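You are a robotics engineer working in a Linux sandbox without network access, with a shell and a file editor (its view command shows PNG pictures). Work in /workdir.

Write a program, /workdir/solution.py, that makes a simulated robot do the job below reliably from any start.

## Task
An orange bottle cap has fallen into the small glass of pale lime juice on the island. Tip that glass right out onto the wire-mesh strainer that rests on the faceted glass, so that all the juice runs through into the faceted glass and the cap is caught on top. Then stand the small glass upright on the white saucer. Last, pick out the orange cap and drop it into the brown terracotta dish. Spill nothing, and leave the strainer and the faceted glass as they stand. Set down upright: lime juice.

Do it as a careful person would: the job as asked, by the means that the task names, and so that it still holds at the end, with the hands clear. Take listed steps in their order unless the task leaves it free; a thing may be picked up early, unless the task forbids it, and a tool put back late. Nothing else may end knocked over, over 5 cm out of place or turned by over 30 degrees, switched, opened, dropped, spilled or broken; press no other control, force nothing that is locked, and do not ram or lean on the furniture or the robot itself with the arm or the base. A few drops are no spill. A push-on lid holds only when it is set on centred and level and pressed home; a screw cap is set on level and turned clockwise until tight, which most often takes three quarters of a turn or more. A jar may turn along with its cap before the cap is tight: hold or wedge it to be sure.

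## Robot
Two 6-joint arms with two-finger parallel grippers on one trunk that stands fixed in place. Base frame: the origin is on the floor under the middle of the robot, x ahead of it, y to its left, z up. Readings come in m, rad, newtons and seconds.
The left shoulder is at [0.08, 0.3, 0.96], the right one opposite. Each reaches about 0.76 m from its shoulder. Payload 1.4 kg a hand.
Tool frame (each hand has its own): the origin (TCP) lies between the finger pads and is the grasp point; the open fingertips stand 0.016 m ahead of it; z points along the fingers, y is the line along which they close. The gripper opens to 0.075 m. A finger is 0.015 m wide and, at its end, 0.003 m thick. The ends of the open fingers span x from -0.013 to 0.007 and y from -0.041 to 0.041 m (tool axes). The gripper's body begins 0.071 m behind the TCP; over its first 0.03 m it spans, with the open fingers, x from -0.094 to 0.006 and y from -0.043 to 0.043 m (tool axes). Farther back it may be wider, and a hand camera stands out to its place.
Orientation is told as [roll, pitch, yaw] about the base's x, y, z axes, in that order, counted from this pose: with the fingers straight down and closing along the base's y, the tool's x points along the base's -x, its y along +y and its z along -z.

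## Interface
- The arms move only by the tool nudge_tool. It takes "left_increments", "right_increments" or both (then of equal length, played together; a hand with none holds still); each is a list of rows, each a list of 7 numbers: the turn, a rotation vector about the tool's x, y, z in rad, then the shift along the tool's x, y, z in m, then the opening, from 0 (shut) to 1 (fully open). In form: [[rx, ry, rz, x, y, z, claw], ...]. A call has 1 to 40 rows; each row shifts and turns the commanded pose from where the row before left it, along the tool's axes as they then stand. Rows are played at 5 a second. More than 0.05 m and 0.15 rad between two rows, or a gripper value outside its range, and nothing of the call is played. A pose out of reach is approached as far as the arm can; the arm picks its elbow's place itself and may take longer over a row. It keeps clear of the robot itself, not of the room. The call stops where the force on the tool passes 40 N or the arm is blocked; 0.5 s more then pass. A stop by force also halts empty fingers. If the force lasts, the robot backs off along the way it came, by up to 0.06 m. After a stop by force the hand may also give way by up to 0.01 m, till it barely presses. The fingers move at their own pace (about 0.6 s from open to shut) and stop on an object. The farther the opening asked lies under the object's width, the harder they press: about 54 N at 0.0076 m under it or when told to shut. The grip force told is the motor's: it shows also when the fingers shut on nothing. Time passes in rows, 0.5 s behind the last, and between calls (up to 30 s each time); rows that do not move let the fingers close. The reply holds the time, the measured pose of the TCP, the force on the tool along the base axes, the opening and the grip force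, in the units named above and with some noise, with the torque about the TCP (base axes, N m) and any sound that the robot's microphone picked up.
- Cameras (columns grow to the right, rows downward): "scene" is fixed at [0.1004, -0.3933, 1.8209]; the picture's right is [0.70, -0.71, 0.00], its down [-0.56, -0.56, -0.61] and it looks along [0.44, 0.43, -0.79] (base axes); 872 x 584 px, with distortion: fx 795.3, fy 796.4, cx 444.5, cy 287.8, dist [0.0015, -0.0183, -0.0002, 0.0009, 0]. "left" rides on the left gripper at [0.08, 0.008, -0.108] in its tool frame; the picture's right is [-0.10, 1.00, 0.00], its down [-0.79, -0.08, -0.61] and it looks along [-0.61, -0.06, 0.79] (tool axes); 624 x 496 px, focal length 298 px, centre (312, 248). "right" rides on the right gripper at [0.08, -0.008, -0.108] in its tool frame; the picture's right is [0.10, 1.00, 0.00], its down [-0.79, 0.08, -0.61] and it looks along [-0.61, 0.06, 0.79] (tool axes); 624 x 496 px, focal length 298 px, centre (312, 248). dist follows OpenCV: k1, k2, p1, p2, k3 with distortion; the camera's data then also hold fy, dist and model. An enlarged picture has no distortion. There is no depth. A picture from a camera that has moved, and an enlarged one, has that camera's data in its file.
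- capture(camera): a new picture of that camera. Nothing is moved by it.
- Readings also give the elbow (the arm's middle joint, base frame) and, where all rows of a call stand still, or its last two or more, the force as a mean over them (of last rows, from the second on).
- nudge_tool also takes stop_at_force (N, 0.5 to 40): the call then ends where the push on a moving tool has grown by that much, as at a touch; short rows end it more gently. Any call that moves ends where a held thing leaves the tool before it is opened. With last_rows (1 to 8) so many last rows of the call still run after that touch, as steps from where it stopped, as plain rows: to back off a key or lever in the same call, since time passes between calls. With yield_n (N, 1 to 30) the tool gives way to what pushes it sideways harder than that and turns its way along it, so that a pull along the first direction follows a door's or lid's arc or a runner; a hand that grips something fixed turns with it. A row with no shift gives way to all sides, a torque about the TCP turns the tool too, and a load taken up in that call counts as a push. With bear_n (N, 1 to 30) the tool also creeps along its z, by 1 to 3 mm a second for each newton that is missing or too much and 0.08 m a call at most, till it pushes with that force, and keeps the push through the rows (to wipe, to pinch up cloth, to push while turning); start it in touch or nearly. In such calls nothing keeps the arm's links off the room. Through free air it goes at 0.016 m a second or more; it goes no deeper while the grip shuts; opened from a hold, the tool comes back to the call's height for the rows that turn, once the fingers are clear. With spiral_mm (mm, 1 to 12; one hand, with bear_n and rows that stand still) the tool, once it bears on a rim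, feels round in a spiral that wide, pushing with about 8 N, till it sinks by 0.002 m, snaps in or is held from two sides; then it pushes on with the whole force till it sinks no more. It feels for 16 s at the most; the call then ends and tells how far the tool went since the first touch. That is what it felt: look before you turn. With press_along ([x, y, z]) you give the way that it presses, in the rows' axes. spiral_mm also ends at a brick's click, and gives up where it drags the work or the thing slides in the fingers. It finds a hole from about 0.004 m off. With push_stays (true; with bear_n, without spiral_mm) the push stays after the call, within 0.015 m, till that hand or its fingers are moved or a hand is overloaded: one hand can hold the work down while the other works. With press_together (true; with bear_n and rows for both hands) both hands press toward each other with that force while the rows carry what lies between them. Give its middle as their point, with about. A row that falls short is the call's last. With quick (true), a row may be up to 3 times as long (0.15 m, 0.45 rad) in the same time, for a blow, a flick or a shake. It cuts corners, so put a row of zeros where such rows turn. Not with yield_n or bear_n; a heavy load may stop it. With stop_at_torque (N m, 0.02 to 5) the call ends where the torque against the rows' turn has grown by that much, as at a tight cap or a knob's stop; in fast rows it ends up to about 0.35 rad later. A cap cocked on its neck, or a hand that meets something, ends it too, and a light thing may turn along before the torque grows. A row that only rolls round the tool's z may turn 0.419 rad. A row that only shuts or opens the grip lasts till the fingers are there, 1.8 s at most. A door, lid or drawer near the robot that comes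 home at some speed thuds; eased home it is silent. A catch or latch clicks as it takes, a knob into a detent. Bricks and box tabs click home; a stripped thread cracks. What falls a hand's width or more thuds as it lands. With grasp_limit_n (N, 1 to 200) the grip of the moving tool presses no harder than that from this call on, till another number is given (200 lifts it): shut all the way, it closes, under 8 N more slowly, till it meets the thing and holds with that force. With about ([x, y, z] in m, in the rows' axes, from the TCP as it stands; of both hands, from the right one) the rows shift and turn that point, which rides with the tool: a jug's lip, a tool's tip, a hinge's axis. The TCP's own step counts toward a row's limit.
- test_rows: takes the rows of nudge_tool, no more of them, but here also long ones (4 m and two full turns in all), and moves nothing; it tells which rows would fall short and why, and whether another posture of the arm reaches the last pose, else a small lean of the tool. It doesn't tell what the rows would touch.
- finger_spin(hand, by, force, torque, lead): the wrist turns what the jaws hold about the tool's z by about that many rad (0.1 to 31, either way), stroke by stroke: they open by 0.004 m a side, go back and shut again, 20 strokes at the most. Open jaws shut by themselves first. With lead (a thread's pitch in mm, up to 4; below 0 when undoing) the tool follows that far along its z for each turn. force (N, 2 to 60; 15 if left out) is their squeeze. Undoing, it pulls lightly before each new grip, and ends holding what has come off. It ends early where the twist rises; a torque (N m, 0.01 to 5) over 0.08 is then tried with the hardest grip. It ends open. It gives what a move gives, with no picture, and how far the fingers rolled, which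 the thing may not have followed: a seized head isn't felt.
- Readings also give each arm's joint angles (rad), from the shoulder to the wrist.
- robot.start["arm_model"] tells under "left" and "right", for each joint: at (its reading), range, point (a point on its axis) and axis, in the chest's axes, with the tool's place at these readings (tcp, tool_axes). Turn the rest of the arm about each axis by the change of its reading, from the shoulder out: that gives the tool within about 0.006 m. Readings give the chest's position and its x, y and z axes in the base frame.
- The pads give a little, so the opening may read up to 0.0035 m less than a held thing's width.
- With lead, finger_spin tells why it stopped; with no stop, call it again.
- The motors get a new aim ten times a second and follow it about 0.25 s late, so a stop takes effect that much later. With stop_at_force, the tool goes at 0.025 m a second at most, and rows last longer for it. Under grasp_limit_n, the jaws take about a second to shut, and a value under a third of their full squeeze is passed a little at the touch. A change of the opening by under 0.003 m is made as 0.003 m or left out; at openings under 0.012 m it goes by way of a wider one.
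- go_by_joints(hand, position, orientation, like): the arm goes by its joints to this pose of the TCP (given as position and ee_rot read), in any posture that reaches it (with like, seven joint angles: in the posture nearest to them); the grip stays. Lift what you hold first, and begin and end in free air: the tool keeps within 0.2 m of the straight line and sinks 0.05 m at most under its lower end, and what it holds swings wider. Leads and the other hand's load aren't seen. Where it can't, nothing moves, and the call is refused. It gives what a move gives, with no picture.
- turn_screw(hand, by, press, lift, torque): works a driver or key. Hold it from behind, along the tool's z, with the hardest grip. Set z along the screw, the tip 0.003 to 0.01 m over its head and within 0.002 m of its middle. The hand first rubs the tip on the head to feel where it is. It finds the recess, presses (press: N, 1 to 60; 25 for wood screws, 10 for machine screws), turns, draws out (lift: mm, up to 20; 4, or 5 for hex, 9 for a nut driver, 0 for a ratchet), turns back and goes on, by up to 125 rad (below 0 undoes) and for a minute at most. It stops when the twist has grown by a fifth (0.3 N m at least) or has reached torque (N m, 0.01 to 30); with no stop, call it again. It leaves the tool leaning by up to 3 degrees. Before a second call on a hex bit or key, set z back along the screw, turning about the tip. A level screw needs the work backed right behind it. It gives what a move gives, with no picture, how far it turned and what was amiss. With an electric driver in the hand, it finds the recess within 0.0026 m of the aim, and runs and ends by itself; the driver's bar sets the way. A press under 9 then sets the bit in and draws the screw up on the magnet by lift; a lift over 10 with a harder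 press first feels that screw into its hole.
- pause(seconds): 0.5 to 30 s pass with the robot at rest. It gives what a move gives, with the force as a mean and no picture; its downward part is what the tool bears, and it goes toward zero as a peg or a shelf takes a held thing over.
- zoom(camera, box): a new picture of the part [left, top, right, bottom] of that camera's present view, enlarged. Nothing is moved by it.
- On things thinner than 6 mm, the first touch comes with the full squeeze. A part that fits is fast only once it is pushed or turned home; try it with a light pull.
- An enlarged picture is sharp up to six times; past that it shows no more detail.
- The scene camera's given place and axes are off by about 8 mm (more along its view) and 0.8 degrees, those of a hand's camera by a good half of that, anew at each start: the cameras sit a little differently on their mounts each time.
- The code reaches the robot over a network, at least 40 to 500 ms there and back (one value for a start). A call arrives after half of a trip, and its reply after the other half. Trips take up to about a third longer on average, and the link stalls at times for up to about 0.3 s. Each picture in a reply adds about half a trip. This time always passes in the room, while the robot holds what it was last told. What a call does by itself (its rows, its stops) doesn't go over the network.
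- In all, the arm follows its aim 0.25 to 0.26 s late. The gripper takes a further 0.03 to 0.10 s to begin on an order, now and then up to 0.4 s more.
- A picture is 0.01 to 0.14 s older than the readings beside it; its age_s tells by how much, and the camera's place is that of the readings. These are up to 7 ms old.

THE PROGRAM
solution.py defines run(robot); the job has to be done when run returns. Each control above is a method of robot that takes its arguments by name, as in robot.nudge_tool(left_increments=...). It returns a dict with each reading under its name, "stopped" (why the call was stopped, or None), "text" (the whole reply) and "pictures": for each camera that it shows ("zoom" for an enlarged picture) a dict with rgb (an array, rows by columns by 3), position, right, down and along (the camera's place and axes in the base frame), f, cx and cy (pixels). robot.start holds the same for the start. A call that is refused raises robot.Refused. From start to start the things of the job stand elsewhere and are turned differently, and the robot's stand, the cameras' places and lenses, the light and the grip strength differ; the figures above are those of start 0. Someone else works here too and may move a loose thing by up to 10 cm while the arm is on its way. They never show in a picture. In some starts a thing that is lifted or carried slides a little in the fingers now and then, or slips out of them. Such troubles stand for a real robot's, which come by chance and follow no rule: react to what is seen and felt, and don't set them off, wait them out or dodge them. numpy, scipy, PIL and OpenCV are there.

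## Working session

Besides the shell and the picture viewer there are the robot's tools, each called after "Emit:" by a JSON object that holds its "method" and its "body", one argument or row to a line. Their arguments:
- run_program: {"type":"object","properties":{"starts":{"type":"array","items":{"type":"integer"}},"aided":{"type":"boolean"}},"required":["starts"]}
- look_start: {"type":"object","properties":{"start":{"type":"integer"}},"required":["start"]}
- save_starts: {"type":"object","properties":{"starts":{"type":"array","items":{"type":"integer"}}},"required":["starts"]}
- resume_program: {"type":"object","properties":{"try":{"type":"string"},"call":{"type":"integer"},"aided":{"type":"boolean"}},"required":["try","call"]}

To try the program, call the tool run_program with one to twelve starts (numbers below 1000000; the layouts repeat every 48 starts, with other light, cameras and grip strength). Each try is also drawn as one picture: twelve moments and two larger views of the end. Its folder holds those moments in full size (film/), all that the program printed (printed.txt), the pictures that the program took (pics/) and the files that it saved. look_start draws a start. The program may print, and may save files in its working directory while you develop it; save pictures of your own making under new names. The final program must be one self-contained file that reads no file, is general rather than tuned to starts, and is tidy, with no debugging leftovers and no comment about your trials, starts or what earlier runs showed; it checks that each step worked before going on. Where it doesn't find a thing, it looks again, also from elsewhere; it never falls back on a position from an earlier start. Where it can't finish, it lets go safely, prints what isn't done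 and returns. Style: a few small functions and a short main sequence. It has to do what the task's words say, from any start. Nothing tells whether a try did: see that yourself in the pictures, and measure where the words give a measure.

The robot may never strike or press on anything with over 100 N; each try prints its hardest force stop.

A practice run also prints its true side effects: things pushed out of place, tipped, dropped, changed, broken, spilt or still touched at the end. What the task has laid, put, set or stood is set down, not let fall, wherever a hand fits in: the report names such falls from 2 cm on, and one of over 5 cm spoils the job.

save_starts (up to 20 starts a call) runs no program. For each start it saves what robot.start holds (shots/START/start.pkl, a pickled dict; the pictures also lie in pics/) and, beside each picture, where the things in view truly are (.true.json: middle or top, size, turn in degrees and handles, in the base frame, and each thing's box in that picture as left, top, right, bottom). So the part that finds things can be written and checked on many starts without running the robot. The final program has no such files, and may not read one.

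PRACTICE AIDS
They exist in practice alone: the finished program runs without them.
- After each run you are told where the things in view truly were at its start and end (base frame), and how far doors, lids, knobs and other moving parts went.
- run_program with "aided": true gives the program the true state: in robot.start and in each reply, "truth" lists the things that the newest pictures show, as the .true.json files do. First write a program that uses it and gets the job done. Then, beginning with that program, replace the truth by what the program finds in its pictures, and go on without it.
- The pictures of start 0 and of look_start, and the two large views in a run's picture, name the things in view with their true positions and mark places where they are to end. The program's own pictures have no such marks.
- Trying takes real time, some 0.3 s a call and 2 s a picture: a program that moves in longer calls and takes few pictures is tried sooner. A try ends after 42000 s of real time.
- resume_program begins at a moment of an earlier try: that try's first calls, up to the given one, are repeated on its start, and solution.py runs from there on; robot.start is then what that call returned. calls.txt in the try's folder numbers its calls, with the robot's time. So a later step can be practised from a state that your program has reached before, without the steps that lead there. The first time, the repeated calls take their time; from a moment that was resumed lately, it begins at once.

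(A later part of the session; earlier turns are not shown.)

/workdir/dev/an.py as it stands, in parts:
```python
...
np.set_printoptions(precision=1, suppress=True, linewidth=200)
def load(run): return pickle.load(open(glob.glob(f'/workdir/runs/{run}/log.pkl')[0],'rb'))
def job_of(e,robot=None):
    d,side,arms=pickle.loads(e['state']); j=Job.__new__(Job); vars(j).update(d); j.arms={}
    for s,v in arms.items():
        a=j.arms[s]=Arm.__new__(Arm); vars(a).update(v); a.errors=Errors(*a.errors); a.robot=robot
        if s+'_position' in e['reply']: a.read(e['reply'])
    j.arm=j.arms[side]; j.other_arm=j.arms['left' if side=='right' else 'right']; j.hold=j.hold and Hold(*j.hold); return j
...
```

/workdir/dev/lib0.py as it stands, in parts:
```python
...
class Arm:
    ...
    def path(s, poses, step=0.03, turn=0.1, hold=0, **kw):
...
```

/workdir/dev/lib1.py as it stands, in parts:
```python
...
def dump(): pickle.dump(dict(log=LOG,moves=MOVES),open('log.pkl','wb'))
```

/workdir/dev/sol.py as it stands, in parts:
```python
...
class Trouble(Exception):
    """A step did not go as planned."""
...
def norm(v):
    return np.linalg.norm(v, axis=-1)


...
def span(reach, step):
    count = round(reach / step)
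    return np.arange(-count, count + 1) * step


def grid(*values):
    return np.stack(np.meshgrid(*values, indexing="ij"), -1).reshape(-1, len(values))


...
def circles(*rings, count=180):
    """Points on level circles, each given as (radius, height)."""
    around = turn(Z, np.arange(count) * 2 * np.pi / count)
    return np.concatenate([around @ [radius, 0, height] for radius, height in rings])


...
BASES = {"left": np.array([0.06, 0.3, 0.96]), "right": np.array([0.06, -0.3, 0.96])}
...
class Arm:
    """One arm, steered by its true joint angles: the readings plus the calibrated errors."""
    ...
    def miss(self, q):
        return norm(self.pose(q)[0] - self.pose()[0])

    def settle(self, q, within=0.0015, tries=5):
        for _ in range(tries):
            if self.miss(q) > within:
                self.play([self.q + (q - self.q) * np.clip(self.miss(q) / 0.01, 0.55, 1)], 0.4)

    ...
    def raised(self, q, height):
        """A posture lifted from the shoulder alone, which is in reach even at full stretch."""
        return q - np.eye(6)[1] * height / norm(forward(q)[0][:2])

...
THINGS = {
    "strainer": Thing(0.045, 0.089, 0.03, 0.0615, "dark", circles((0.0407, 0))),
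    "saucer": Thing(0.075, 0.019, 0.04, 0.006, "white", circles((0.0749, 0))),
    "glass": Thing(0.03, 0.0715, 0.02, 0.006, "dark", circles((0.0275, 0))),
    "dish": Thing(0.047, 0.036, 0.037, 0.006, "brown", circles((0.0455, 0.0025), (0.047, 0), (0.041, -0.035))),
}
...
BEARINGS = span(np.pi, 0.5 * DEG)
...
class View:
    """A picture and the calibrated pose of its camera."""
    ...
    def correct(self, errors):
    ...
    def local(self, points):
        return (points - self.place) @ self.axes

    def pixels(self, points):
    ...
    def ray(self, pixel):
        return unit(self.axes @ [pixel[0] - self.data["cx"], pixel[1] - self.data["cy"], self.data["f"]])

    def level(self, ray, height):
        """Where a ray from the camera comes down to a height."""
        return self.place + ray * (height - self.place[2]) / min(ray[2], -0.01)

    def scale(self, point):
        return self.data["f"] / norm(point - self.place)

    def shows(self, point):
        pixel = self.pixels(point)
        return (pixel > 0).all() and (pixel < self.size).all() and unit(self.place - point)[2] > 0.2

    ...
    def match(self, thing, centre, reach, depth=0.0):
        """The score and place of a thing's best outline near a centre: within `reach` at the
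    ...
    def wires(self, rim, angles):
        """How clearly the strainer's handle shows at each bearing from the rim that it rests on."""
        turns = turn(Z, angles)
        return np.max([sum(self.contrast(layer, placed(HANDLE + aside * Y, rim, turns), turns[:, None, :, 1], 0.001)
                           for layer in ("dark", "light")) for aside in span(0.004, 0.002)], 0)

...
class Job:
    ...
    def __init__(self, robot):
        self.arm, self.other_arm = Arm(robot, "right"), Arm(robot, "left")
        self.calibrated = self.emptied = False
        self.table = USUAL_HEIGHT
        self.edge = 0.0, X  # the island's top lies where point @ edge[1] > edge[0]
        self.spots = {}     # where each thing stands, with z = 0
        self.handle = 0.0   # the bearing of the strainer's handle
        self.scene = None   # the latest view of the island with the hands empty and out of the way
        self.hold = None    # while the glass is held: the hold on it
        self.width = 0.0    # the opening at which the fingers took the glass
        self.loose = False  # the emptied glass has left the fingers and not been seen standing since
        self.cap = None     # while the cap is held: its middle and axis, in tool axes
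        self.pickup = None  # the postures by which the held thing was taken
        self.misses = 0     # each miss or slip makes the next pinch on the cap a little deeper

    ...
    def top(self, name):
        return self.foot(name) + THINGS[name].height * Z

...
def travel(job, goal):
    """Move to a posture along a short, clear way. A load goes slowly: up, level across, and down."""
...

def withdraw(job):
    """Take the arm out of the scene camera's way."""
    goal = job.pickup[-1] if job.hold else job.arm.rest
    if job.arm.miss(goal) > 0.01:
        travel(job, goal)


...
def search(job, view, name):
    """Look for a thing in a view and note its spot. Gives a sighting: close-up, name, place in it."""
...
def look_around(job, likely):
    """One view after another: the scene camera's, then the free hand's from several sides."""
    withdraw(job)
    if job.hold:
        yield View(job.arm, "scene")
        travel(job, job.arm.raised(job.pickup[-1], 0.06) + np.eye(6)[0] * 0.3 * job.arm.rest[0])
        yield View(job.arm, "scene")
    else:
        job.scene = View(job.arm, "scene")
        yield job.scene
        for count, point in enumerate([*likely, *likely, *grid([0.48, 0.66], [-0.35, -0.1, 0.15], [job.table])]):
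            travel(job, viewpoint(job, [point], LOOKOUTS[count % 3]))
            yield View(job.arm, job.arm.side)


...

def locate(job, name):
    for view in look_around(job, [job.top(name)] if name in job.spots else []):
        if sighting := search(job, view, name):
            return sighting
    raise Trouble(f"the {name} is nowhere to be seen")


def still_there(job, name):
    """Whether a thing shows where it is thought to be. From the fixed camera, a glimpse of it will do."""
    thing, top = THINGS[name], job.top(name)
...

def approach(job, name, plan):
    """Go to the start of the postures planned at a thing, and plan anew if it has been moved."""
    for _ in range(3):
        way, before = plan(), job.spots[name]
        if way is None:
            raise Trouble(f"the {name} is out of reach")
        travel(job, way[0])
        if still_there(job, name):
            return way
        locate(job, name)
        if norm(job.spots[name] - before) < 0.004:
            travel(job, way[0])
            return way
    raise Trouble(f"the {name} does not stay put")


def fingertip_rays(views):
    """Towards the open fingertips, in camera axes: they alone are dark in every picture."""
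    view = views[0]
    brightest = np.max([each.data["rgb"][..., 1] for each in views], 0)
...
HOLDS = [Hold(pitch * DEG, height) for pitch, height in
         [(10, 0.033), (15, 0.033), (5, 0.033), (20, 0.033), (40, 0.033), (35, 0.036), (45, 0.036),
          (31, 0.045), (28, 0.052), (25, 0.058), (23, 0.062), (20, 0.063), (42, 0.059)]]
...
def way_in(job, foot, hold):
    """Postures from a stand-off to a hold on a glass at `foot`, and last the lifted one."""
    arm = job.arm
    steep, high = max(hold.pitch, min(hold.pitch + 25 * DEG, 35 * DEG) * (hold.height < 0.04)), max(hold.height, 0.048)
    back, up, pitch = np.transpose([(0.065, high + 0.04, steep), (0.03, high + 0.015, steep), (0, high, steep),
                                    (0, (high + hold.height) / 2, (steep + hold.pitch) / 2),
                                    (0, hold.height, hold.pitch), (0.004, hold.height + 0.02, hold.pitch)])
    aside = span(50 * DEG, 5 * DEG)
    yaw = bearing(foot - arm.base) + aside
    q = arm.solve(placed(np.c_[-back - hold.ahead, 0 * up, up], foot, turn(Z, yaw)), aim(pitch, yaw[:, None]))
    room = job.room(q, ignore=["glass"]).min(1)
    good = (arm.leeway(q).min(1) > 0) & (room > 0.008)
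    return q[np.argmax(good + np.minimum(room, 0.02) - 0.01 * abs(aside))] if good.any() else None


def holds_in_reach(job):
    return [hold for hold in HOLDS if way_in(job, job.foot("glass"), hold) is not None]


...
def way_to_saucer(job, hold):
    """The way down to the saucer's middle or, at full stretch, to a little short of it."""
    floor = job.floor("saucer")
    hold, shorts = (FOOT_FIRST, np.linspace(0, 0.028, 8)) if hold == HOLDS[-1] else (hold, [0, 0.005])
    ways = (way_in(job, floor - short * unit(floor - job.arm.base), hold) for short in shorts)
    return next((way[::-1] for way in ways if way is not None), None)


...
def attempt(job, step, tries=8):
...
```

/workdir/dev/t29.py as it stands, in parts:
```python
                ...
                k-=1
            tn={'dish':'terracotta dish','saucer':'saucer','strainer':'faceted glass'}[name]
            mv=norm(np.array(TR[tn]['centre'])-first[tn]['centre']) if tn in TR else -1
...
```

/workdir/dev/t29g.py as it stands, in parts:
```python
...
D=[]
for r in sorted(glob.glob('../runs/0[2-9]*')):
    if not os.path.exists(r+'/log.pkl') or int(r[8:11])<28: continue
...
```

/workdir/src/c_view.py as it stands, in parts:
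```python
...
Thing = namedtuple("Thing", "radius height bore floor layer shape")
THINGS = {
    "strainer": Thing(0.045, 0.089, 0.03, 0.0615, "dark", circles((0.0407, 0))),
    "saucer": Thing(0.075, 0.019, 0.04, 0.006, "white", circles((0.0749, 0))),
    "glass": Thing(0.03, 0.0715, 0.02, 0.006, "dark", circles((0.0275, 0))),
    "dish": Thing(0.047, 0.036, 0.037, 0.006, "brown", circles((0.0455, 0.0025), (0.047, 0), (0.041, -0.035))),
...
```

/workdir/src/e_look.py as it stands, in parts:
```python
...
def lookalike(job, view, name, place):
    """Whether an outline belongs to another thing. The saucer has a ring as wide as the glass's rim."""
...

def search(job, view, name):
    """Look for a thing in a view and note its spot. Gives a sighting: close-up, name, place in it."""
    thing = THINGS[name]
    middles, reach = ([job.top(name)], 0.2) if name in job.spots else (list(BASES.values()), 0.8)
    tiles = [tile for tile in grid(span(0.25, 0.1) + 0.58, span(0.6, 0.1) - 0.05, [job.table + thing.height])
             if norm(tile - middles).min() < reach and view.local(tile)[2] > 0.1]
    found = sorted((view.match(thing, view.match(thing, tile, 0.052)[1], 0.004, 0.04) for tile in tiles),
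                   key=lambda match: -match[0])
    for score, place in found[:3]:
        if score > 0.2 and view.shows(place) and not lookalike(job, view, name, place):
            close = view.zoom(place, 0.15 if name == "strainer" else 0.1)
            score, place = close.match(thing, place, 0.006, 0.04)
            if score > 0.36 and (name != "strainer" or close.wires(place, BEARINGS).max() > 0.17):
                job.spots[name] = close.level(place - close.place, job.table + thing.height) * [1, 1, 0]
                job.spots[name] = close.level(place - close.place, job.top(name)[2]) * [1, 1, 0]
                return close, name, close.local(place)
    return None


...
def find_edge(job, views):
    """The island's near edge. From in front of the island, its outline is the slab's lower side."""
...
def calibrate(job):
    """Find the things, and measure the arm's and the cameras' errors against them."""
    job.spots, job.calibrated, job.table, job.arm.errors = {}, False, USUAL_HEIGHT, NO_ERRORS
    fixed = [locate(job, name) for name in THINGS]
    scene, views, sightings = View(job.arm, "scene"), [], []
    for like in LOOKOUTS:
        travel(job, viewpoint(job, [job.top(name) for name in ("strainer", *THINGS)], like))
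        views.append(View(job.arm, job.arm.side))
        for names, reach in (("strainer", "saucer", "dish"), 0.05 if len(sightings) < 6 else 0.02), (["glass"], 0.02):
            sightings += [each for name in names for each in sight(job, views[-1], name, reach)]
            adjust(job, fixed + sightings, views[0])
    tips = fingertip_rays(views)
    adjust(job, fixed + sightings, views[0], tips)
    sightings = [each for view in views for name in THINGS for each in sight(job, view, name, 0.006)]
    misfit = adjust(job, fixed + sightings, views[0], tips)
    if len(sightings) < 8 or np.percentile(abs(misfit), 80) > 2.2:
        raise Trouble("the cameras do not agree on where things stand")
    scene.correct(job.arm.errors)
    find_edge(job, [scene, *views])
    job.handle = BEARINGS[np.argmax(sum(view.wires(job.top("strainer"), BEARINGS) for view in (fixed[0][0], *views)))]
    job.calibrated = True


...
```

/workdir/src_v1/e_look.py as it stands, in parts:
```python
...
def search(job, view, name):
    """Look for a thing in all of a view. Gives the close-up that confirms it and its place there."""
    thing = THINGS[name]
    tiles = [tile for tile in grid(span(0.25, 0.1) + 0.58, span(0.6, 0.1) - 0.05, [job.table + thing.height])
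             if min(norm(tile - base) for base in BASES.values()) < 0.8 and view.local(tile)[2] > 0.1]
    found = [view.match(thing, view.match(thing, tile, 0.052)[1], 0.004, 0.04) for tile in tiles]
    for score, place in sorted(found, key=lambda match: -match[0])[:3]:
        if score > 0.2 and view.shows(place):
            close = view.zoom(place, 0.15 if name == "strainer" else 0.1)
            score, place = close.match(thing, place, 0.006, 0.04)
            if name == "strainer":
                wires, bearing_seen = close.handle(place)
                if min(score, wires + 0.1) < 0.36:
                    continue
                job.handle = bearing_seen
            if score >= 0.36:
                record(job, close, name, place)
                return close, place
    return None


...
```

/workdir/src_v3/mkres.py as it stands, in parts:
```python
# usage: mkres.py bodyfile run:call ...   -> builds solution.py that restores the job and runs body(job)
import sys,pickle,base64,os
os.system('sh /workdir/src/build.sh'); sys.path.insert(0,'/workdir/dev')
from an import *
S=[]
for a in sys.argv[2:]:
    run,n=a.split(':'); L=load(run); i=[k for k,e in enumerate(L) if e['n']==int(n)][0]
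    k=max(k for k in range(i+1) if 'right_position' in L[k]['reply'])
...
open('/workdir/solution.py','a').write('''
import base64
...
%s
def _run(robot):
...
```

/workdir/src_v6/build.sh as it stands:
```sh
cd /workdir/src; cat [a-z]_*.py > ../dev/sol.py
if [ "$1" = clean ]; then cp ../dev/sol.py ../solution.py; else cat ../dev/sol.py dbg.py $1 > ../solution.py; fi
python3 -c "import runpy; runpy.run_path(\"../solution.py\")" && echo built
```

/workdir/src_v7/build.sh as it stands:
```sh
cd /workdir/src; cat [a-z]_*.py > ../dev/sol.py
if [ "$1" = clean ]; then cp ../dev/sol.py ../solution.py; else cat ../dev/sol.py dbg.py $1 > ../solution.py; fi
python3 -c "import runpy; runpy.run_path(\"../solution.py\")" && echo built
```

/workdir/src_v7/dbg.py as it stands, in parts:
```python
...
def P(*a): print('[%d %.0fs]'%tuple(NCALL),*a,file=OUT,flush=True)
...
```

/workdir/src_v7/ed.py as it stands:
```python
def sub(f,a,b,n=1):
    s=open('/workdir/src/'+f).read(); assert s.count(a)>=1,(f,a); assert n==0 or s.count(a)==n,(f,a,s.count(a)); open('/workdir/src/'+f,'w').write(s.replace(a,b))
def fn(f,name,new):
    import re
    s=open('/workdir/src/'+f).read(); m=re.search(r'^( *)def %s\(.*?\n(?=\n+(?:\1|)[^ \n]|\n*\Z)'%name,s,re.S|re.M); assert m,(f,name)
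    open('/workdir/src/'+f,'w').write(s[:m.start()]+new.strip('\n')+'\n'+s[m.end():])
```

View /workdir/dev/m1047b.png

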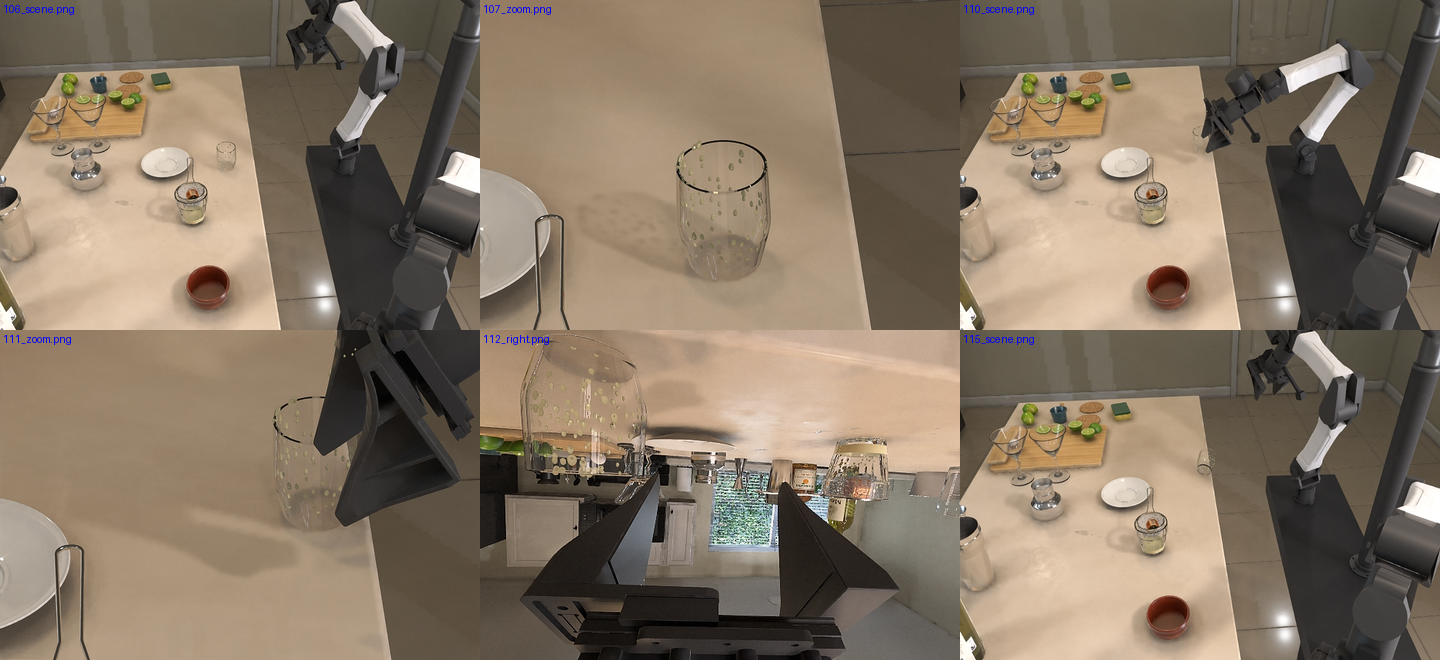

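```bash
cd /workdir; cp -r src src_v8; cp dev/sol.py dev/sol_old.py; cd src; python - <<'E'
from ed import *
fn('e_look.py','approach','''def approach(job, name, plan):
    """Go to the start of the postures planned at a thing, and plan anew if it has been moved.
    The empty hand, which starts lowest, comes and goes from above, clear of wherever that may be."""
    arm, rise = job.arm, 0 if job.hold or job.cap else 0.05
    for _ in range(3):
        way, before = plan(), job.spots[name]
        if way is None:
            raise Trouble(f"the {name} is out of reach")
        travel(job, arm.raised(way[0], rise))
        arm.settle(way[0], 0.003, 3)
        if still_there(job, name):
            return way
        arm.settle(arm.raised(way[0], rise), 0.01)
        locate(job, name)
        if norm(job.spots[name] - before) < 0.004:
            travel(job, way[0])
            return way
    raise Trouble(f"the {name} does not stay put")
''')
sub('f_glass.py','(0.065, high + 0.04, steep)','(0.057, high + 0.05, steep)')
sub('e_look.py','''        job.scene = View(job.arm, "scene")
        yield job.scene
''','''        yield View(job.arm, "scene")
''')
sub('e_look.py','''    withdraw(job)
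    if job.hold:
        yield View(job.arm, "scene")
        travel''','''    withdraw(job)
    yield View(job.arm, "scene")
    if job.hold:
        travel''')
sub('e_look.py','''    else:
        yield View(job.arm, "scene")
        for count''','''    else:
        for count''')
fn('e_look.py','locate','''def locate(job, name):
    for view in look_around(job, [job.top(name)] if name in job.spots else []):
        if sighting := search(job, view, name):
            if (name, view.camera) == ("glass", "scene"):
                job.scene = view
            return sighting
    job.loose |= job.emptied and name == "glass"
    raise Trouble(f"the {name} is nowhere to be seen")
''')
sub('d_work.py','# the latest view of the island with the hands empty and out of the way','# the latest view of the island with the glass standing and the hands away')
E
sh build.sh; grep -n "job.scene\|scene, views" [a-z]_*.py; cd ../dev; cat > t34.py <<'E'
# reach with the old and the new stand-off
from an import *
import sol_old as O, os
seen=set(); n=0
for r in sorted(glob.glob('../runs/0[2-9]*'))[::-1]:
    lay=int(r.split('start')[1])%48
    if not os.path.exists(r+'/log.pkl') or int(r[8:11])<25 or lay in seen: continue
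    L=load(r[8:]); es=[e for e in L if 'survey' in e['stack']]
    if not es or es[0]['n']>45: continue
    try: j=job_of(es[0])
    except Exception: continue
    seen.add(lay)
    a,b=O.holds_in_reach(j),holds_in_reach(j)
    c=[i for i,h in enumerate(HOLDS) if O.way_to_saucer(j,h) is not None]; d=[i for i,h in enumerate(HOLDS) if way_to_saucer(j,h) is not None]
    if a!=b or c!=d: print(r[8:],[HOLDS.index(h) for h in a],[HOLDS.index(h) for h in b],c,d)
print(len(seen))
E
python t34.py; ls ../shots | wc -l; ls ../shots/20 ../shots/20/pics; python -c "
import json; d=json.load(open('/workdir/shots/20/pics/000_scene.true.json')); print(str(d)[:300]); print(json.load(open('/workdir/runs/058_start1051/pics/005_zoom.json')))"
```

```text
built
e_look.py:58:                job.scene = view
e_look.py:169:    scene, views, sightings = View(job.arm, "scene"), [], []
h_fallen.py:14:                   for image in (job.scene.layers["light"], view.layers["light"]))
36
128
../shots/20:
pics
start.pkl

../shots/20/pics:
000_left.json
000_left.png
000_left.true.json
000_right.json
000_right.png
000_right.true.json
000_scene.json
000_scene.png
000_scene.true.json
{'time_s': 0.0, 'things': [{'name': 'lime juice glass', 'centre': [0.521, -0.304, 0.958], 'size': [0.059, 0.058, 0.072], 'yaw': -92.0, 'tilt': 0, 'foot_top_z': [0.922, 0.994], 'box': [428, 373, 468, 424]}, {'name': 'faceted glass', 'centre': [0.578, -0.166, 0.967], 'size': [0.084, 0.082, 0.09], 'yaw
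{'position': [0.9484, -0.6564, 1.6273], 'right': [0.8005, 0.5994, 0.0], 'down': [0.3896, -0.5203, -0.7599], 'along': [-0.4555, 0.6083, -0.65], 'f': 2224.0, 'cx': -766.9, 'cy': 716.1, 'age_s': 0.028}
```

```bash
cd /workdir/src; python - <<'E'
from ed import *
sub('e_look.py','    scene, views, sightings = View(job.arm, "scene"), [], []','    job.scene, views, sightings = View(job.arm, "scene"), [], []')
sub('e_look.py','''    scene.correct(job.arm.errors)
    find_edge(job, [scene, *views])''','''    job.scene.correct(job.arm.errors)
    find_edge(job, [job.scene, *views])''')
E
sh build.sh; cd ../dev; cat > pv.py <<'E'
# views from saved pictures
from an import *
import json,os
from PIL import Image
S0=pickle.load(open('/workdir/shots/20/start.pkl','rb'))
def picview(f):
    d=json.load(open(f[:-4]+'.json')); d['rgb']=np.array(Image.open(f).convert('RGB'))
    R=type('R',(),{'start':S0,'capture':lambda s,**k:{'pictures':{'scene':d}}})()
    return View(Arm(R,'right'),'scene')
TRUE={}
for s in sorted(map(int,os.listdir('/workdir/shots'))):
    for t in json.load(open(f'/workdir/shots/{s}/pics/000_scene.true.json'))['things']: TRUE.setdefault(s%48,{}).setdefault(t['name'],np.array(t.get('centre',[0,0,0])))
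TN={'dish':'terracotta dish','saucer':'saucer','strainer':'faceted glass','glass':'lime juice glass'}
def firsts():
    F={int(s):f'/workdir/shots/{s}/pics/000_scene.png' for s in os.listdir('/workdir/shots')}
    for f in sorted(glob.glob('/workdir/runs/0[2-9]*/pics/004_scene.png')):
        if int(f[14:17])>=25 and os.path.exists(f.replace('004_scene','012_scene')): F[int(f.split('start')[1].split('/')[0])]=f
    return F
E
cat > t35.py <<'E'
from pv import *
from multiprocessing import Pool
def one(a):
    s,f=a; v=picview(f); out={}
    for name,thing in THINGS.items():
        tiles=[t for t in grid(span(0.25,0.1)+0.58,span(0.6,0.1)-0.05,[0.92+thing.height]) if norm(t-list(BASES.values())).min()<0.8 and v.local(t)[2]>0.1]
        found=sorted((v.match(thing,v.match(thing,t,0.052)[1],0.004,0.04) for t in tiles),key=lambda m:-m[0])[:6]
        tr=TRUE[s%48].get(TN[name],np.zeros(3))
        out[name]=[(float(sc),p:=v.level(pl-v.place,0.92+thing.height),norm((p-tr)[:2])<0.05,float(v.wires(pl,BEARINGS).max()) if name=='strainer' and sc>0.2 else 0) for sc,pl in found if v.shows(pl)]
    return s,f,out
cv2.setNumThreads(1)
with Pool(2) as p: pickle.dump(p.map(one,sorted(firsts().items())),open('cands.pkl','wb'))
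E
OMP_NUM_THREADS=1 OPENBLAS_NUM_THREADS=1 python t35.py; cat > t36.py <<'E'
from pv import *
C=pickle.load(open('cands.pkl','rb')); print(len(C)); np.set_printoptions(precision=2)
for name in THINGS:
    rows=[]
    for s,f,o in C:
        t=[c for c in o[name] if c[2]]; n=[c for c in o[name] if not c[2]]
        if t: rows.append((t[0][0]-(n[0][0] if n else 0),s,'runs' in f,t[0],n[0] if n else (0,0*X,0,0)))
    rows.sort(key=lambda r:r[0]); P=np.array([r[3][1] for r in rows])
    print(name,len(rows),'true',np.percentile([r[3][0] for r in rows if r[2]],[0,5,50]),'false',np.percentile([r[4][0] for r in rows],[50,95,100]),'xy',P.min(0)[:2],P.max(0)[:2],'reach %.2f'%max(norm(p-list(BASES.values())).min() for p in P))
    for r in rows[:5]: print('  ',r[1],r[2],'true %.2f w%.2f false %.2f w%.2f'%(r[3][0],r[3][3],r[4][0],r[4][3]),r[4][1][:2])
    if name=='strainer': print('  wires true',np.percentile([r[3][3] for r in rows if r[2]],[0,5,50]),'false',np.percentile([r[4][3] for r in rows if r[4][0]>0.3],[50,90,100]))
E
python t36.py
```

```text
built
Still running in the background as job /tmp/bash_jobs.1000/7ee39cea0d87 (pid 14417).
```

```bash
cat /tmp/bash_jobs.1000/7ee39cea0d87/stdout /tmp/bash_jobs.1000/7ee39cea0d87/stderr
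```

```text
built
183
strainer 150 true [0.12 0.2  0.54] false [0.19 0.68 0.79] xy [ 0.37 -0.19] [0.69 0.21] reach 0.69
   1010 True true 0.13 w0.00 false 0.69 w0.65 [ 0.56 -0.02]
   122 False true 0.10 w0.00 false 0.65 w0.65 [0.6  0.09]
   1056 True true 0.12 w0.00 false 0.62 w0.15 [ 0.56 -0.06]
   1004 True true 0.16 w0.00 false 0.63 w0.56 [ 0.66 -0.09]
   3 False true 0.39 w0.59 false 0.71 w0.19 [0.8  0.42]
  wires true [0.   0.08 0.47] false [0.11 0.32 0.65]
saucer 144 true [0.47 0.5  0.55] false [0.17 0.26 0.3 ] xy [ 0.48 -0.55] [ 0.78 -0.04] reach 0.75
   2 False true 0.43 w0.00 false 0.28 w0.00 [ 0.44 -0.46]
   14 False true 0.43 w0.00 false 0.25 w0.00 [ 0.42 -0.45]
   153 False true 0.49 w0.00 false 0.24 w0.00 [0.35 0.33]
   26 False true 0.50 w0.00 false 0.25 w0.00 [ 0.52 -0.5 ]
   1007 True true 0.54 w0.00 false 0.29 w0.00 [ 0.81 -0.58]
glass 144 true [0.46 0.49 0.6 ] false [0.33 0.42 0.49] xy [ 0.4  -0.35] [ 0.62 -0.1 ] reach 0.57
   158 False true 0.32 w0.00 false 0.44 w0.00 [0.69 0.59]
   45 False true 0.42 w0.00 false 0.41 w0.00 [ 0.64 -0.21]
   1005 True true 0.51 w0.00 false 0.39 w0.00 [ 0.68 -0.2 ]
   57 True true 0.46 w0.00 false 0.33 w0.00 [0.77 0.58]
   10 False true 0.60 w0.00 false 0.47 w0.00 [0.79 0.56]
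dish 144 true [0.42 0.46 0.53] false [0.29 0.36 0.44] xy [0.42 0.01] [0.73 0.34] reach 0.72
   128 False true 0.45 w0.00 false 0.39 w0.00 [ 0.43 -0.  ]
   108 False true 0.43 w0.00 false 0.37 w0.00 [0.43 0.24]
   133 False true 0.42 w0.00 false 0.35 w0.00 [0.53 0.04]
   1027 True true 0.42 w0.00 false 0.34 w0.00 [0.5 0.1]
   116 False true 0.52 w0.00 false 0.44 w0.00 [ 0.54 -0.16]
```

```bash
cd /workdir/dev; cat > t36.py <<'E'
from pv import *
C=pickle.load(open('cands.pkl','rb')); np.set_printoptions(precision=2); B=list(BASES.values())
for name in THINGS:
    rows=[]; miss=[]
    for s,f,o in C:
        tr=TRUE[s%48].get(TN[name],np.zeros(3)); lim=0.13
        if os.path.exists(g:=f'/workdir/shots/{s}/pics/000_scene.true.json'):
            for t in json.load(open(g))['things']:
                if t['name']==TN[name]: tr,lim=np.array(t['centre']),0.06
        t=[c for c in o[name] if norm((c[1]-tr)[:2])<lim]
        if not t: miss.append((s,'runs' in f)); continue
        n=[c for c in o[name] if norm(c[1]-t[0][1])>0.04]
        rows.append((t[0][0]-(n[0][0] if n else 0),s,'runs' in f,t[0],n[0] if n else (0,0*X,0,0)))
    rows.sort(key=lambda r:r[0]); P=np.array([r[3][1] for r in rows])
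    print(name,len(rows),miss,'true',np.percentile([r[3][0] for r in rows if r[2]],[0,5,50]),'false',np.percentile([r[4][0] for r in rows],[50,95,100]),'xy',P.min(0)[:2],P.max(0)[:2],'reach %.2f'%max(norm(p-B).min() for p in P))
    for r in rows[:26 if name=='strainer' else 6 if name=='glass' else 2]: print('  ',r[1],int(r[2]),'true %.2f w%.2f false %.2f w%.2f'%(r[3][0],r[3][3],r[4][0],r[4][3]),r[4][1][:2],'%.2f'%norm(r[4][1]-B).min())
    if name=='strainer': print('  wires true',np.percentile([r[3][3] for r in rows if r[2]],[0,5,20,50]))
E
python t36.py
```

```text
strainer 179 [(1014, True), (1021, True), (1029, True), (1031, True)] true [0.15 0.45 0.56] false [0.18 0.65 0.79] xy [ 0.37 -0.19] [0.69 0.23] reach 0.69
   1046 1 true 0.15 w0.00 false 0.57 w0.67 [0.53 0.22] 0.48
   3 0 true 0.39 w0.59 false 0.71 w0.19 [0.8  0.42] 0.75
   16 0 true 0.34 w0.53 false 0.63 w0.07 [0.67 0.53] 0.65
   14 0 true 0.43 w0.49 false 0.68 w0.06 [0.79 0.43] 0.74
   31 0 true 0.43 w0.54 false 0.67 w0.06 [0.78 0.55] 0.76
   112 0 true 0.55 w0.16 false 0.79 w0.10 [0.73 0.47] 0.69
   106 0 true 0.49 w0.41 false 0.69 w0.09 [0.82 0.48] 0.79
   123 0 true 0.53 w0.40 false 0.73 w0.05 [0.8 0.5] 0.77
   158 0 true 0.51 w0.37 false 0.68 w0.06 [0.82 0.43] 0.77
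   34 0 true 0.44 w0.58 false 0.59 w0.30 [0.81 0.6 ] 0.81
   171 0 true 0.43 w0.14 false 0.57 w0.30 [0.76 0.61] 0.76
   117 0 true 0.50 w0.39 false 0.63 w0.05 [0.81 0.51] 0.78
   30 0 true 0.48 w0.32 false 0.58 w0.06 [0.72 0.55] 0.71
   126 0 true 0.50 w0.35 false 0.59 w0.04 [0.73 0.53] 0.71
   150 0 true 0.56 w0.30 false 0.64 w0.11 [0.73 0.53] 0.71
   127 0 true 0.55 w0.51 false 0.63 w0.27 [0.7  0.56] 0.70
   151 0 true 0.54 w0.46 false 0.61 w0.18 [0.82 0.53] 0.79
   174 0 true 0.52 w0.41 false 0.59 w0.32 [0.76 0.53] 0.74
   5 0 true 0.64 w0.27 false 0.70 w0.08 [0.77 0.47] 0.73
   165 0 true 0.57 w0.29 false 0.63 w0.08 [0.79 0.52] 0.77
   111 0 true 0.61 w0.54 false 0.67 w0.08 [0.72 0.6 ] 0.73
   4 0 true 0.53 w0.17 false 0.59 w0.23 [0.78 0.53] 0.76
   110 0 true 0.49 w0.56 false 0.54 w0.14 [0.76 0.55] 0.74
   37 0 true 0.61 w0.42 false 0.65 w0.07 [0.76 0.54] 0.74
   152 0 true 0.59 w0.60 false 0.62 w0.09 [0.82 0.55] 0.80
   1051 1 true 0.52 w0.25 false 0.54 w0.22 [0.83 0.6 ] 0.83
  wires true [0.   0.15 0.35 0.47]
saucer 175 [(12, True), (21, False), (23, False), (108, False), (156, False), (1020, True), (1021, True), (1030, True)] true [0.14 0.47 0.55] false [0.18 0.27 0.55] xy [ 0.48 -0.55] [ 0.79 -0.04] reach 0.75
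   1014 1 true 0.14 w0.00 false 0.55 w0.00 [ 0.62 -0.43] 0.57
   2 0 true 0.43 w0.00 false 0.28 w0.00 [ 0.44 -0.46] 0.41
glass 179 [(1014, True), (1021, True), (1029, True), (1031, True)] true [0.45 0.49 0.6 ] false [0.33 0.42 0.53] xy [ 0.39 -0.35] [ 0.62 -0.03] reach 0.57
   158 0 true 0.32 w0.00 false 0.44 w0.00 [0.69 0.59] 0.69
   45 0 true 0.42 w0.00 false 0.41 w0.00 [ 0.64 -0.21] 0.59
   102 1 true 0.56 w0.00 false 0.53 w0.00 [0.76 0.6 ] 0.76
   178 0 true 0.41 w0.00 false 0.33 w0.00 [ 0.68 -0.28] 0.62
   142 0 true 0.44 w0.00 false 0.33 w0.00 [0.75 0.59] 0.75
   1005 1 true 0.51 w0.00 false 0.39 w0.00 [ 0.68 -0.2 ] 0.63
dish 179 [(1014, True), (1021, True), (1029, True), (1031, True)] true [0.31 0.45 0.53] false [0.29 0.37 0.55] xy [0.41 0.01] [0.83 0.36] reach 0.78
   1046 1 true 0.31 w0.00 false 0.55 w0.00 [0.57 0.37] 0.52
   128 0 true 0.45 w0.00 false 0.39 w0.00 [ 0.43 -0.  ] 0.48
```

```bash
cd /workdir/dev; cat > t37.py <<'E'
from pv import *
from multiprocessing import Pool
DISC=circles(*[(r,0) for r in (0.006,0.012,0.018,0.024)],count=40)
def marks(v,place):
    s=v.scale(place); L=v.layers['light']
    sp=cv2.GaussianBlur(abs(cv2.GaussianBlur(L,(0,0),0.0005*s)-cv2.GaussianBlur(L,(0,0),0.0015*s)),(0,0),0.001*s)
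    at=lambda im,p: cv2.remap(im,v.pixels(p)[None],None,cv2.INTER_LINEAR)[0]
    return np.percentile(at(sp,place+DISC),20), np.percentile(at(v.layers['orange'],place-0.05*Z+DISC),80)
def one(a):
    s,f=a; out=[]; d=os.path.dirname(f); k=-1
    for g in sorted(glob.glob(d+'/*.png'))[3:]:
        if 'scene' in g: k+=1
        if k>2 or 'right' in g: break
        if 'zoom' in g and k in (0,2):
            name=['strainer',0,'glass'][k]; th=THINGS[name]; v=picview(g)
            sc,p=v.match(th,v.match(th,v.level(v.ray(v.size/2),0.92+th.height),0.06)[1],0.006,0.04)
            out.append((name,s,'z',p[1]<0.38,sc,v.wires(p,BEARINGS).max(),*marks(v,p)))
    v=picview(f)
    for name in ('strainer','glass'):
        seen=[]
        for sc,p,_,w in CA[s][name]:
            if sc>0.4 and all(norm(p-q)>0.04 for q in seen):
                seen.append(p); out.append((name,s,'u',p[1]<0.38,sc,w,*marks(v,p)))
    return out
C=pickle.load(open('cands.pkl','rb')); CA={s:o for s,f,o in C}; cv2.setNumThreads(1)
with Pool(2) as p: R=sum(p.map(one,[(s,f) for s,f,o in C]),[])
pickle.dump(R,open('marks.pkl','wb')); np.set_printoptions(precision=3)
for name in ('strainer','glass'):
    for z in 'zu':
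        for t in (True,False):
            S=[r for r in R if (r[0],r[2],r[3])==(name,z,t)]
            if not S: continue
            A=np.array([r[4:] for r in S]); pc=[0,2,10,50] if t else [50,90,98,100]; k=2 if name=='strainer' else 3
            print(name,z,t,len(A),'score',np.percentile(A[:,0],pc),'wires',np.percentile(A[:,1],pc),'mark',np.percentile(A[:,k],pc),[S[i][1] for i in np.argsort(A[:,k]*(1 if t else -1))[:3]])
E
OMP_NUM_THREADS=1 OPENBLAS_NUM_THREADS=1 python t37.py
```

```text
strainer z True 71 score [0.528 0.548 0.599 0.654] wires [0.19  0.249 0.423 0.632] mark [0.028 0.06  0.072 0.148] [1036, 1034, 1046]
strainer z False 1 score [0.663 0.663 0.663 0.663] wires [0.262 0.262 0.262 0.262] mark [0.023 0.023 0.023 0.023] [1051]
strainer u True 178 score [0.402 0.428 0.468 0.558] wires [0.061 0.147 0.277 0.46 ] mark [0.025 0.05  0.064 0.129] [1036, 29, 173]
strainer u False 45 score [0.606 0.69  0.74  0.787] wires [0.098 0.261 0.306 0.317] mark [0.02  0.037 0.044 0.044] [1039, 3, 111]
glass z True 73 score [0.679 0.686 0.701 0.751] wires [0.034 0.036 0.044 0.078] mark [-1.603 -0.829  1.026  2.131] [1028, 1042, 1004]
glass u True 206 score [0.402 0.408 0.431 0.581] wires [0. 0. 0. 0.] mark [-4.591 -3.96  -2.53   2.097] [116, 176, 34]
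glass u False 6 score [0.461 0.503 0.525 0.531] wires [0. 0. 0. 0.] mark [-1.738 -1.566 -1.54  -1.533] [102, 163, 158]
```

```bash
cd /workdir/dev; python - <<'E'
from pv import *
R=pickle.load(open('marks.pkl','rb')); np.set_printoptions(precision=2)
for k in (3,5,8):
    for z in 'zu':
        T=np.sort([r[5]+k*r[6] for r in R if r[0]=='strainer' and r[2]==z and r[3]]); F=np.sort([r[5]+k*r[6] for r in R if r[0]=='strainer' and r[2]==z and not r[3]])
        print(k,z,T[:6],F[-6:])
C=pickle.load(open('cands.pkl','rb')); T=[];F=[]
for s,f,o in C:
    if o['saucer'][0][0]<0.4: continue
    sa=o['saucer'][0][1]
    for n in ('strainer','glass'):
        for sc,p,_,w in o[n]:
            if sc>0.42: (T if p[1]<0.38 else F).append(norm((p-sa)[:2]))
print(np.sort(T)[-5:],np.sort(F)[:5])
E
grep -n "THINGS" ../src/[a-z]_*.py | grep -v 'THINGS\['
```

```text
3 z [0.53 0.56 0.71 0.73 0.76 0.77] [0.33]
3 u [0.3  0.31 0.33 0.39 0.41 0.46] [0.33 0.34 0.36 0.36 0.36 0.4 ]
5 z [0.62 0.76 0.9  0.91 0.94 0.95] [0.38]
5 u [0.43 0.44 0.45 0.46 0.49 0.59] [0.38 0.4  0.4  0.41 0.43 0.47]
8 z [0.7  1.1  1.1  1.13 1.18 1.19] [0.45]
8 u [0.51 0.6  0.62 0.63 0.7  0.76] [0.45 0.46 0.52 0.53 0.54 0.58]
[0.44 0.44 0.47 0.47 0.47] [0.59 0.66 0.66 0.7  0.7 ]
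../src/c_view.py:6:THINGS = {
../src/e_look.py:168:    fixed = [locate(job, name) for name in THINGS]
../src/e_look.py:171:        travel(job, viewpoint(job, [job.top(name) for name in ("strainer", *THINGS)], like))
../src/e_look.py:178:    sightings = [each for view in views for name in THINGS for each in sight(job, view, name, 0.006)]
```

```bash
cd /workdir/src; python - <<'E'
from ed import *
a='''    "strainer": Thing(0.045, 0.089, 0.03, 0.0615, "dark", circles((0.0407, 0))),
'''; b='''    "saucer": Thing(0.075, 0.019, 0.04, 0.006, "white", circles((0.0749, 0))),
'''
sub('c_view.py',a+b,b+a)
sub('e_look.py','''def search(job, view, name):
    """Look for a thing in a view and note its spot. Gives a sighting: close-up, name, place in it."""
    thing = THINGS[name]
''','''def candidates(job, view, name):
    """The likeliest places of a thing in a view. Glassware far from the saucer is less likely the job's."""
    thing = THINGS[name]
''')
sub('e_look.py','''    found = sorted((view.match(thing, view.match(thing, tile, 0.052)[1], 0.004, 0.04) for tile in tiles),
                   key=lambda match: -match[0])
    for score, place in found[:3]:
        if score > 0.2 and view.shows(place) and not lookalike(job, view, name, place):
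''','''    found = [view.match(thing, view.match(thing, tile, 0.052)[1], 0.004, 0.04) for tile in tiles]
    if name in ("strainer", "glass"):
        found = [(score - 3 * max(norm(place - job.top("saucer")) - 0.5, 0), place) for score, place in found]
    return [place for score, place in sorted(found, key=lambda match: -match[0])[:3] if score > 0.2]


def search(job, view, name):
    """Look for a thing in a view and note its spot. Gives a sighting: close-up, name, place in it."""
    thing = THINGS[name]
    for place in candidates(job, view, name):
        if view.shows(place) and not lookalike(job, view, name, place):
''')
sub('e_look.py','''    job.handle = BEARINGS[np.argmax(sum(view.wires(job.top("strainer"), BEARINGS) for view in (fixed[0][0], *views)))]
''','''    views += [view for view, name, _ in fixed if name == "strainer"]
    job.handle = BEARINGS[np.argmax(sum(view.wires(job.top("strainer"), BEARINGS) for view in views))]
''')
E
sh build.sh; cd ../dev; python - <<'E'
from pv import *
C=pickle.load(open('cands.pkl','rb'))
for n in ('strainer','glass'):
    M=[]
    for s,f,o in C:
        if o['saucer'][0][0]<0.4: continue
        W=[(sc-3*max(norm(p-o['saucer'][0][1])-0.5,0),p[1]<0.38) for sc,p,_,w in o[n]]
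        M.append((max([w for w,t in W if t],default=0),max([w for w,t in W if not t],default=0)))
    M=np.array(M); print(n,len(M),'least margin %.2f'%(M[:,0]-M[:,1]).min(),'lookalikes still over 0.2:',(M[:,1]>0.2).sum())
E
```

```text
built
strainer 183 least margin -0.04 lookalikes still over 0.2: 2
glass 183 least margin 0.42 lookalikes still over 0.2: 0
```

Emit:
{"method": "run_program", "body": {
  "starts": [1047,1051],
  "aided": true
}}

```text
start 1047: the program ran to its end; ended at 289 s after 165 calls; force stops 0; side effects: none; picture: runs/059_start1047/film.png
truly, at the start (base frame, m): lime juice glass middle [0.446, -0.241, 0.956], turned -87.0 degrees; faceted glass middle [0.531, -0.023, 0.965], turned 155.0 degrees; salt saucer top [0.629, -0.249, 0.926], turned -2.0 degrees; terracotta dish middle [0.481, 0.213, 0.94], turned -160.0 degrees; saucer middle [0.629, -0.249, 0.93], turned -2.0 degrees; right island unit drawer middle [0.632, -0.612, 0.783], slid to 0.0 (shut 0.0, open 0.475); top left island unit drawer middle [0.573, 0.547, 0.783], slid to 0.0 (shut 0.0, open 0.475); tea strainer middle [0.535, -0.071, 1.012], turned 95.0 degrees; right middle island unit door middle [0.412, -0.186, 0.513], turned to 0.0 degrees (shut 0.0, open 108.0)
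truly, at the end (base frame, m): lime juice glass middle [0.631, -0.248, 0.962], turned -91.0 degrees; faceted glass middle [0.531, -0.023, 0.965], turned 155.0 degrees; salt saucer top [0.629, -0.249, 0.926], turned -2.0 degrees; bottle cap middle [0.478, 0.218, 0.942], turned -138.0 degrees; terracotta dish middle [0.481, 0.213, 0.94], turned -160.0 degrees
truly, parts that move: right island unit drawer slides from 0 (shut) to 475 (open) mm: 0 at the start, 0 to 0 on the way, 0 at the end; top left island unit drawer slides from 0 (shut) to 475 (open) mm: 0 at the start, 0 to 0 on the way, 0 at the end; right middle island unit door turns from 0 (shut) to 108 (open) degrees: 0 at the start, 0 to 0 on the way, 0 at the end

start 1051: the program ran to its end; ended at 333 s after 170 calls; force stops 0; side effects: none; picture: runs/059_start1051/film.png
truly, at the start (base frame, m): lime juice glass middle [0.556, -0.198, 0.956], turned -89.0 degrees; faceted glass middle [0.68, 0.01, 0.965], turned 156.0 degrees; salt saucer top [0.713, -0.307, 0.926], turned -141.0 degrees; terracotta dish middle [0.534, 0.312, 0.939], turned 52.0 degrees; saucer middle [0.713, -0.307, 0.93], turned -141.0 degrees; tea strainer middle [0.685, -0.038, 1.011], turned 96.0 degrees; right middle island unit door middle [0.524, -0.143, 0.512], turned to 0.0 degrees (shut 0.0, open 108.0); right island unit drawer middle [0.73, -0.575, 0.783], slid to 0.0 (shut 0.0, open 0.475)
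truly, at the end (base frame, m): lime juice glass middle [0.71, -0.308, 0.962], turned -96.0 degrees; faceted glass middle [0.68, 0.01, 0.965], turned 156.0 degrees; bottle cap middle [0.546, 0.297, 0.937], turned 115.0 degrees; terracotta dish middle [0.533, 0.312, 0.939], turned 51.0 degrees; tea strainer middle [0.687, -0.037, 1.011], turned 100.0 degrees
truly, parts that move: right middle island unit door turns from 0 (shut) to 108 (open) degrees: 0 at the start, 0 to 0 on the way, 0 at the end; right island unit drawer slides from 0 (shut) to 475 (open) mm: 0 at the start, 0 to 0 on the way, 0 at the end; top left island unit drawer slides from 0 (shut) to 475 (open) mm: 0 at the start, 0 to 0 on the way, 0 at the end
```

```bash
cd /workdir; grep -v -E "adjust|plan_pinch|pour_rank|calibrate" runs/059_start1047/dbg.txt | cut -c1-110 | head -24
```

```text
[4 7s] search saucer True
[6 7s] search strainer True
[8 7s] search glass True
[10 7s] search dish True
[34 68s] still_there glass True
[43 80s] take_glass (10, 0.0588)
[50 96s] still_there strainer True
[53 99s] gauge_hold 5 26 5 (was 10 33) fit [-10.   4.] 42 true [-5.  2.] 39
[58 105s] still_there strainer True
[61 108s] gauge_hold 5 26 5 (was 5 26) fit [-11.   4.] 39 true [-7.  2.] 36
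[68 130s] REPLY None ['heard: thud'] ['strain_juice', 'tip_out', 'follow', 'play']
[77 155s] strain_juice None
[85 167s] set_down None
[89 172s] search glass True
[89 172s] put_aside None
[94 179s] still_there glass True
[103 190s] take_glass (31, 0.0581)
[109 198s] still_there saucer True
[114 205s] set_down None
[118 211s] search glass True
[120 211s] search saucer True
[120 211s] stand_on_saucer None
[124 211s] spot_cap dish [ -3.9 -15.9  77. ]
[126 211s] spot_cap strainer [ -3.9 -15.9  77. ]
```

```bash
cd /workdir/src; cat > body9.py <<'E'
def body(job):
    if job.arm.robot.start['t']<170: locate(job,'glass')
    print('done',attempt(job,stand_on_saucer,4))
E
python mkres.py body9.py 059_start1047:89; sed -n 85,97p ../runs/058_start1047/calls.txt | tr '\n' ';'
```

```text
built
85 162.3 s nudge_tool;86 166.1 s nudge_tool;87 166.9 s nudge_tool;88 167.0 s capture;89 167.5 s zoom;90 171.9 s nudge_tool;91 172.7 s nudge_tool;92 172.8 s capture;93 173.0 s zoom;94 173.2 s capture;95 177.1 s nudge_tool;96 177.8 s nudge_tool;97 177.9 s capture;
```

Emit:
{"method": "resume_program", "body": {
  "try": "058_start1047",
  "call": 87,
  "aided": true
}}

```text
start 1047: the program ran to its end; ended at 222 s after 45 calls; force stops 0; side effects: none; picture: runs/060_start1047/film.png
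truly, at the start (base frame, m): lime juice glass middle [0.446, -0.241, 0.956], turned -87.0 degrees; faceted glass middle [0.531, -0.023, 0.965], turned 155.0 degrees; salt saucer top [0.629, -0.249, 0.926], turned -2.0 degrees; terracotta dish middle [0.481, 0.213, 0.94], turned -160.0 degrees; saucer middle [0.629, -0.249, 0.93], turned -2.0 degrees; right island unit drawer middle [0.632, -0.612, 0.783], slid to 0.0 (shut 0.0, open 0.475); top left island unit drawer middle [0.573, 0.547, 0.783], slid to 0.0 (shut 0.0, open 0.475); tea strainer middle [0.535, -0.071, 1.012], turned 95.0 degrees; right middle island unit door middle [0.412, -0.186, 0.513], turned to 0.0 degrees (shut 0.0, open 108.0)
truly, at the end (base frame, m): lime juice glass middle [0.63, -0.249, 0.962], turned -80.0 degrees; faceted glass middle [0.531, -0.023, 0.965], turned 155.0 degrees; salt saucer top [0.629, -0.249, 0.926], turned -2.0 degrees; bottle cap middle [0.527, -0.021, 0.998], turned -163.0 degrees; terracotta dish middle [0.481, 0.213, 0.94], turned -160.0 degrees
truly, parts that move: right island unit drawer slides from 0 (shut) to 475 (open) mm: 0 at the start, 0 to 0 on the way, 0 at the end; top left island unit drawer slides from 0 (shut) to 475 (open) mm: 0 at the start, 0 to 0 on the way, 0 at the end; right middle island unit door turns from 0 (shut) to 108 (open) degrees: 0 at the start, 0 to 0 on the way, 0 at the end
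done True
```

Emit:
{"method": "resume_program", "body": {
  "try": "058_start1047",
  "call": 96,
  "aided": true
}}

```text
start 1047: the program ran to its end; ended at 392 s after 106 calls; force stops 0; side effects: none; picture: runs/061_start1047/film.png
truly, at the start (base frame, m): lime juice glass middle [0.446, -0.241, 0.956], turned -87.0 degrees; faceted glass middle [0.531, -0.023, 0.965], turned 155.0 degrees; salt saucer top [0.629, -0.249, 0.926], turned -2.0 degrees; terracotta dish middle [0.481, 0.213, 0.94], turned -160.0 degrees; saucer middle [0.629, -0.249, 0.93], turned -2.0 degrees; right island unit drawer middle [0.632, -0.612, 0.783], slid to 0.0 (shut 0.0, open 0.475); top left island unit drawer middle [0.573, 0.547, 0.783], slid to 0.0 (shut 0.0, open 0.475); tea strainer middle [0.535, -0.071, 1.012], turned 95.0 degrees; right middle island unit door middle [0.412, -0.186, 0.513], turned to 0.0 degrees (shut 0.0, open 108.0)
truly, at the end (base frame, m): lime juice glass middle [0.631, -0.247, 0.962], turned 0.0 degrees; faceted glass middle [0.531, -0.023, 0.965], turned 155.0 degrees; salt saucer top [0.629, -0.249, 0.926], turned -2.0 degrees; bottle cap middle [0.527, -0.021, 0.998], turned -163.0 degrees; terracotta dish middle [0.481, 0.213, 0.94], turned -160.0 degrees
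truly, parts that move: right island unit drawer slides from 0 (shut) to 475 (open) mm: 0 at the start, 0 to 0 on the way, 0 at the end; top left island unit drawer slides from 0 (shut) to 475 (open) mm: 0 at the start, 0 to 0 on the way, 0 at the end; right middle island unit door turns from 0 (shut) to 108 (open) degrees: 0 at the start, 0 to 0 on the way, 0 at the end
Trouble: the glass is nowhere to be seen.
done True
```

```bash
cd /workdir; for r in 060 061; do echo $r; grep -v -E "adjust|plan_pinch|pour_rank|calibrate|search glass False" runs/${r}_start1047/dbg.txt | cut -c1-150 | head -20; done
```

```text
060
[91 0s] search glass True
[98 174s] still_there glass False
[104 181s] search glass True
[109 188s] still_there glass True
[118 199s] take_glass (31, 0.0585)
[125 209s] still_there saucer True
[128 214s] set_down None
[132 220s] search glass True
[134 220s] search saucer True
[134 220s] stand_on_saucer None
061
[124 251s] recover None
[134 268s] fit_glass tilt 77 toward -102 true tilt 78 err [ 1.8 -0.8  1.1] guess err [14.1 39.9 20. ]
[140 290s] take_glass (9, 0.0573)
[140 290s] plan_righting at [ 453.1 -352.4  946.3] tilt 0 toward 0
[149 314s] set_down None
[163 338s] fit_glass tilt 1 toward 30 true tilt 0 err [ 0.7  0.1 -1. ] guess err [-16.5 -20.7  14. ]
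[170 358s] still_there glass True
[179 369s] take_glass (31, 0.0581)
[185 378s] still_there saucer True
[189 384s] set_down None
[193 390s] search glass True
[195 390s] search saucer True
[195 390s] stand_on_saucer None
```

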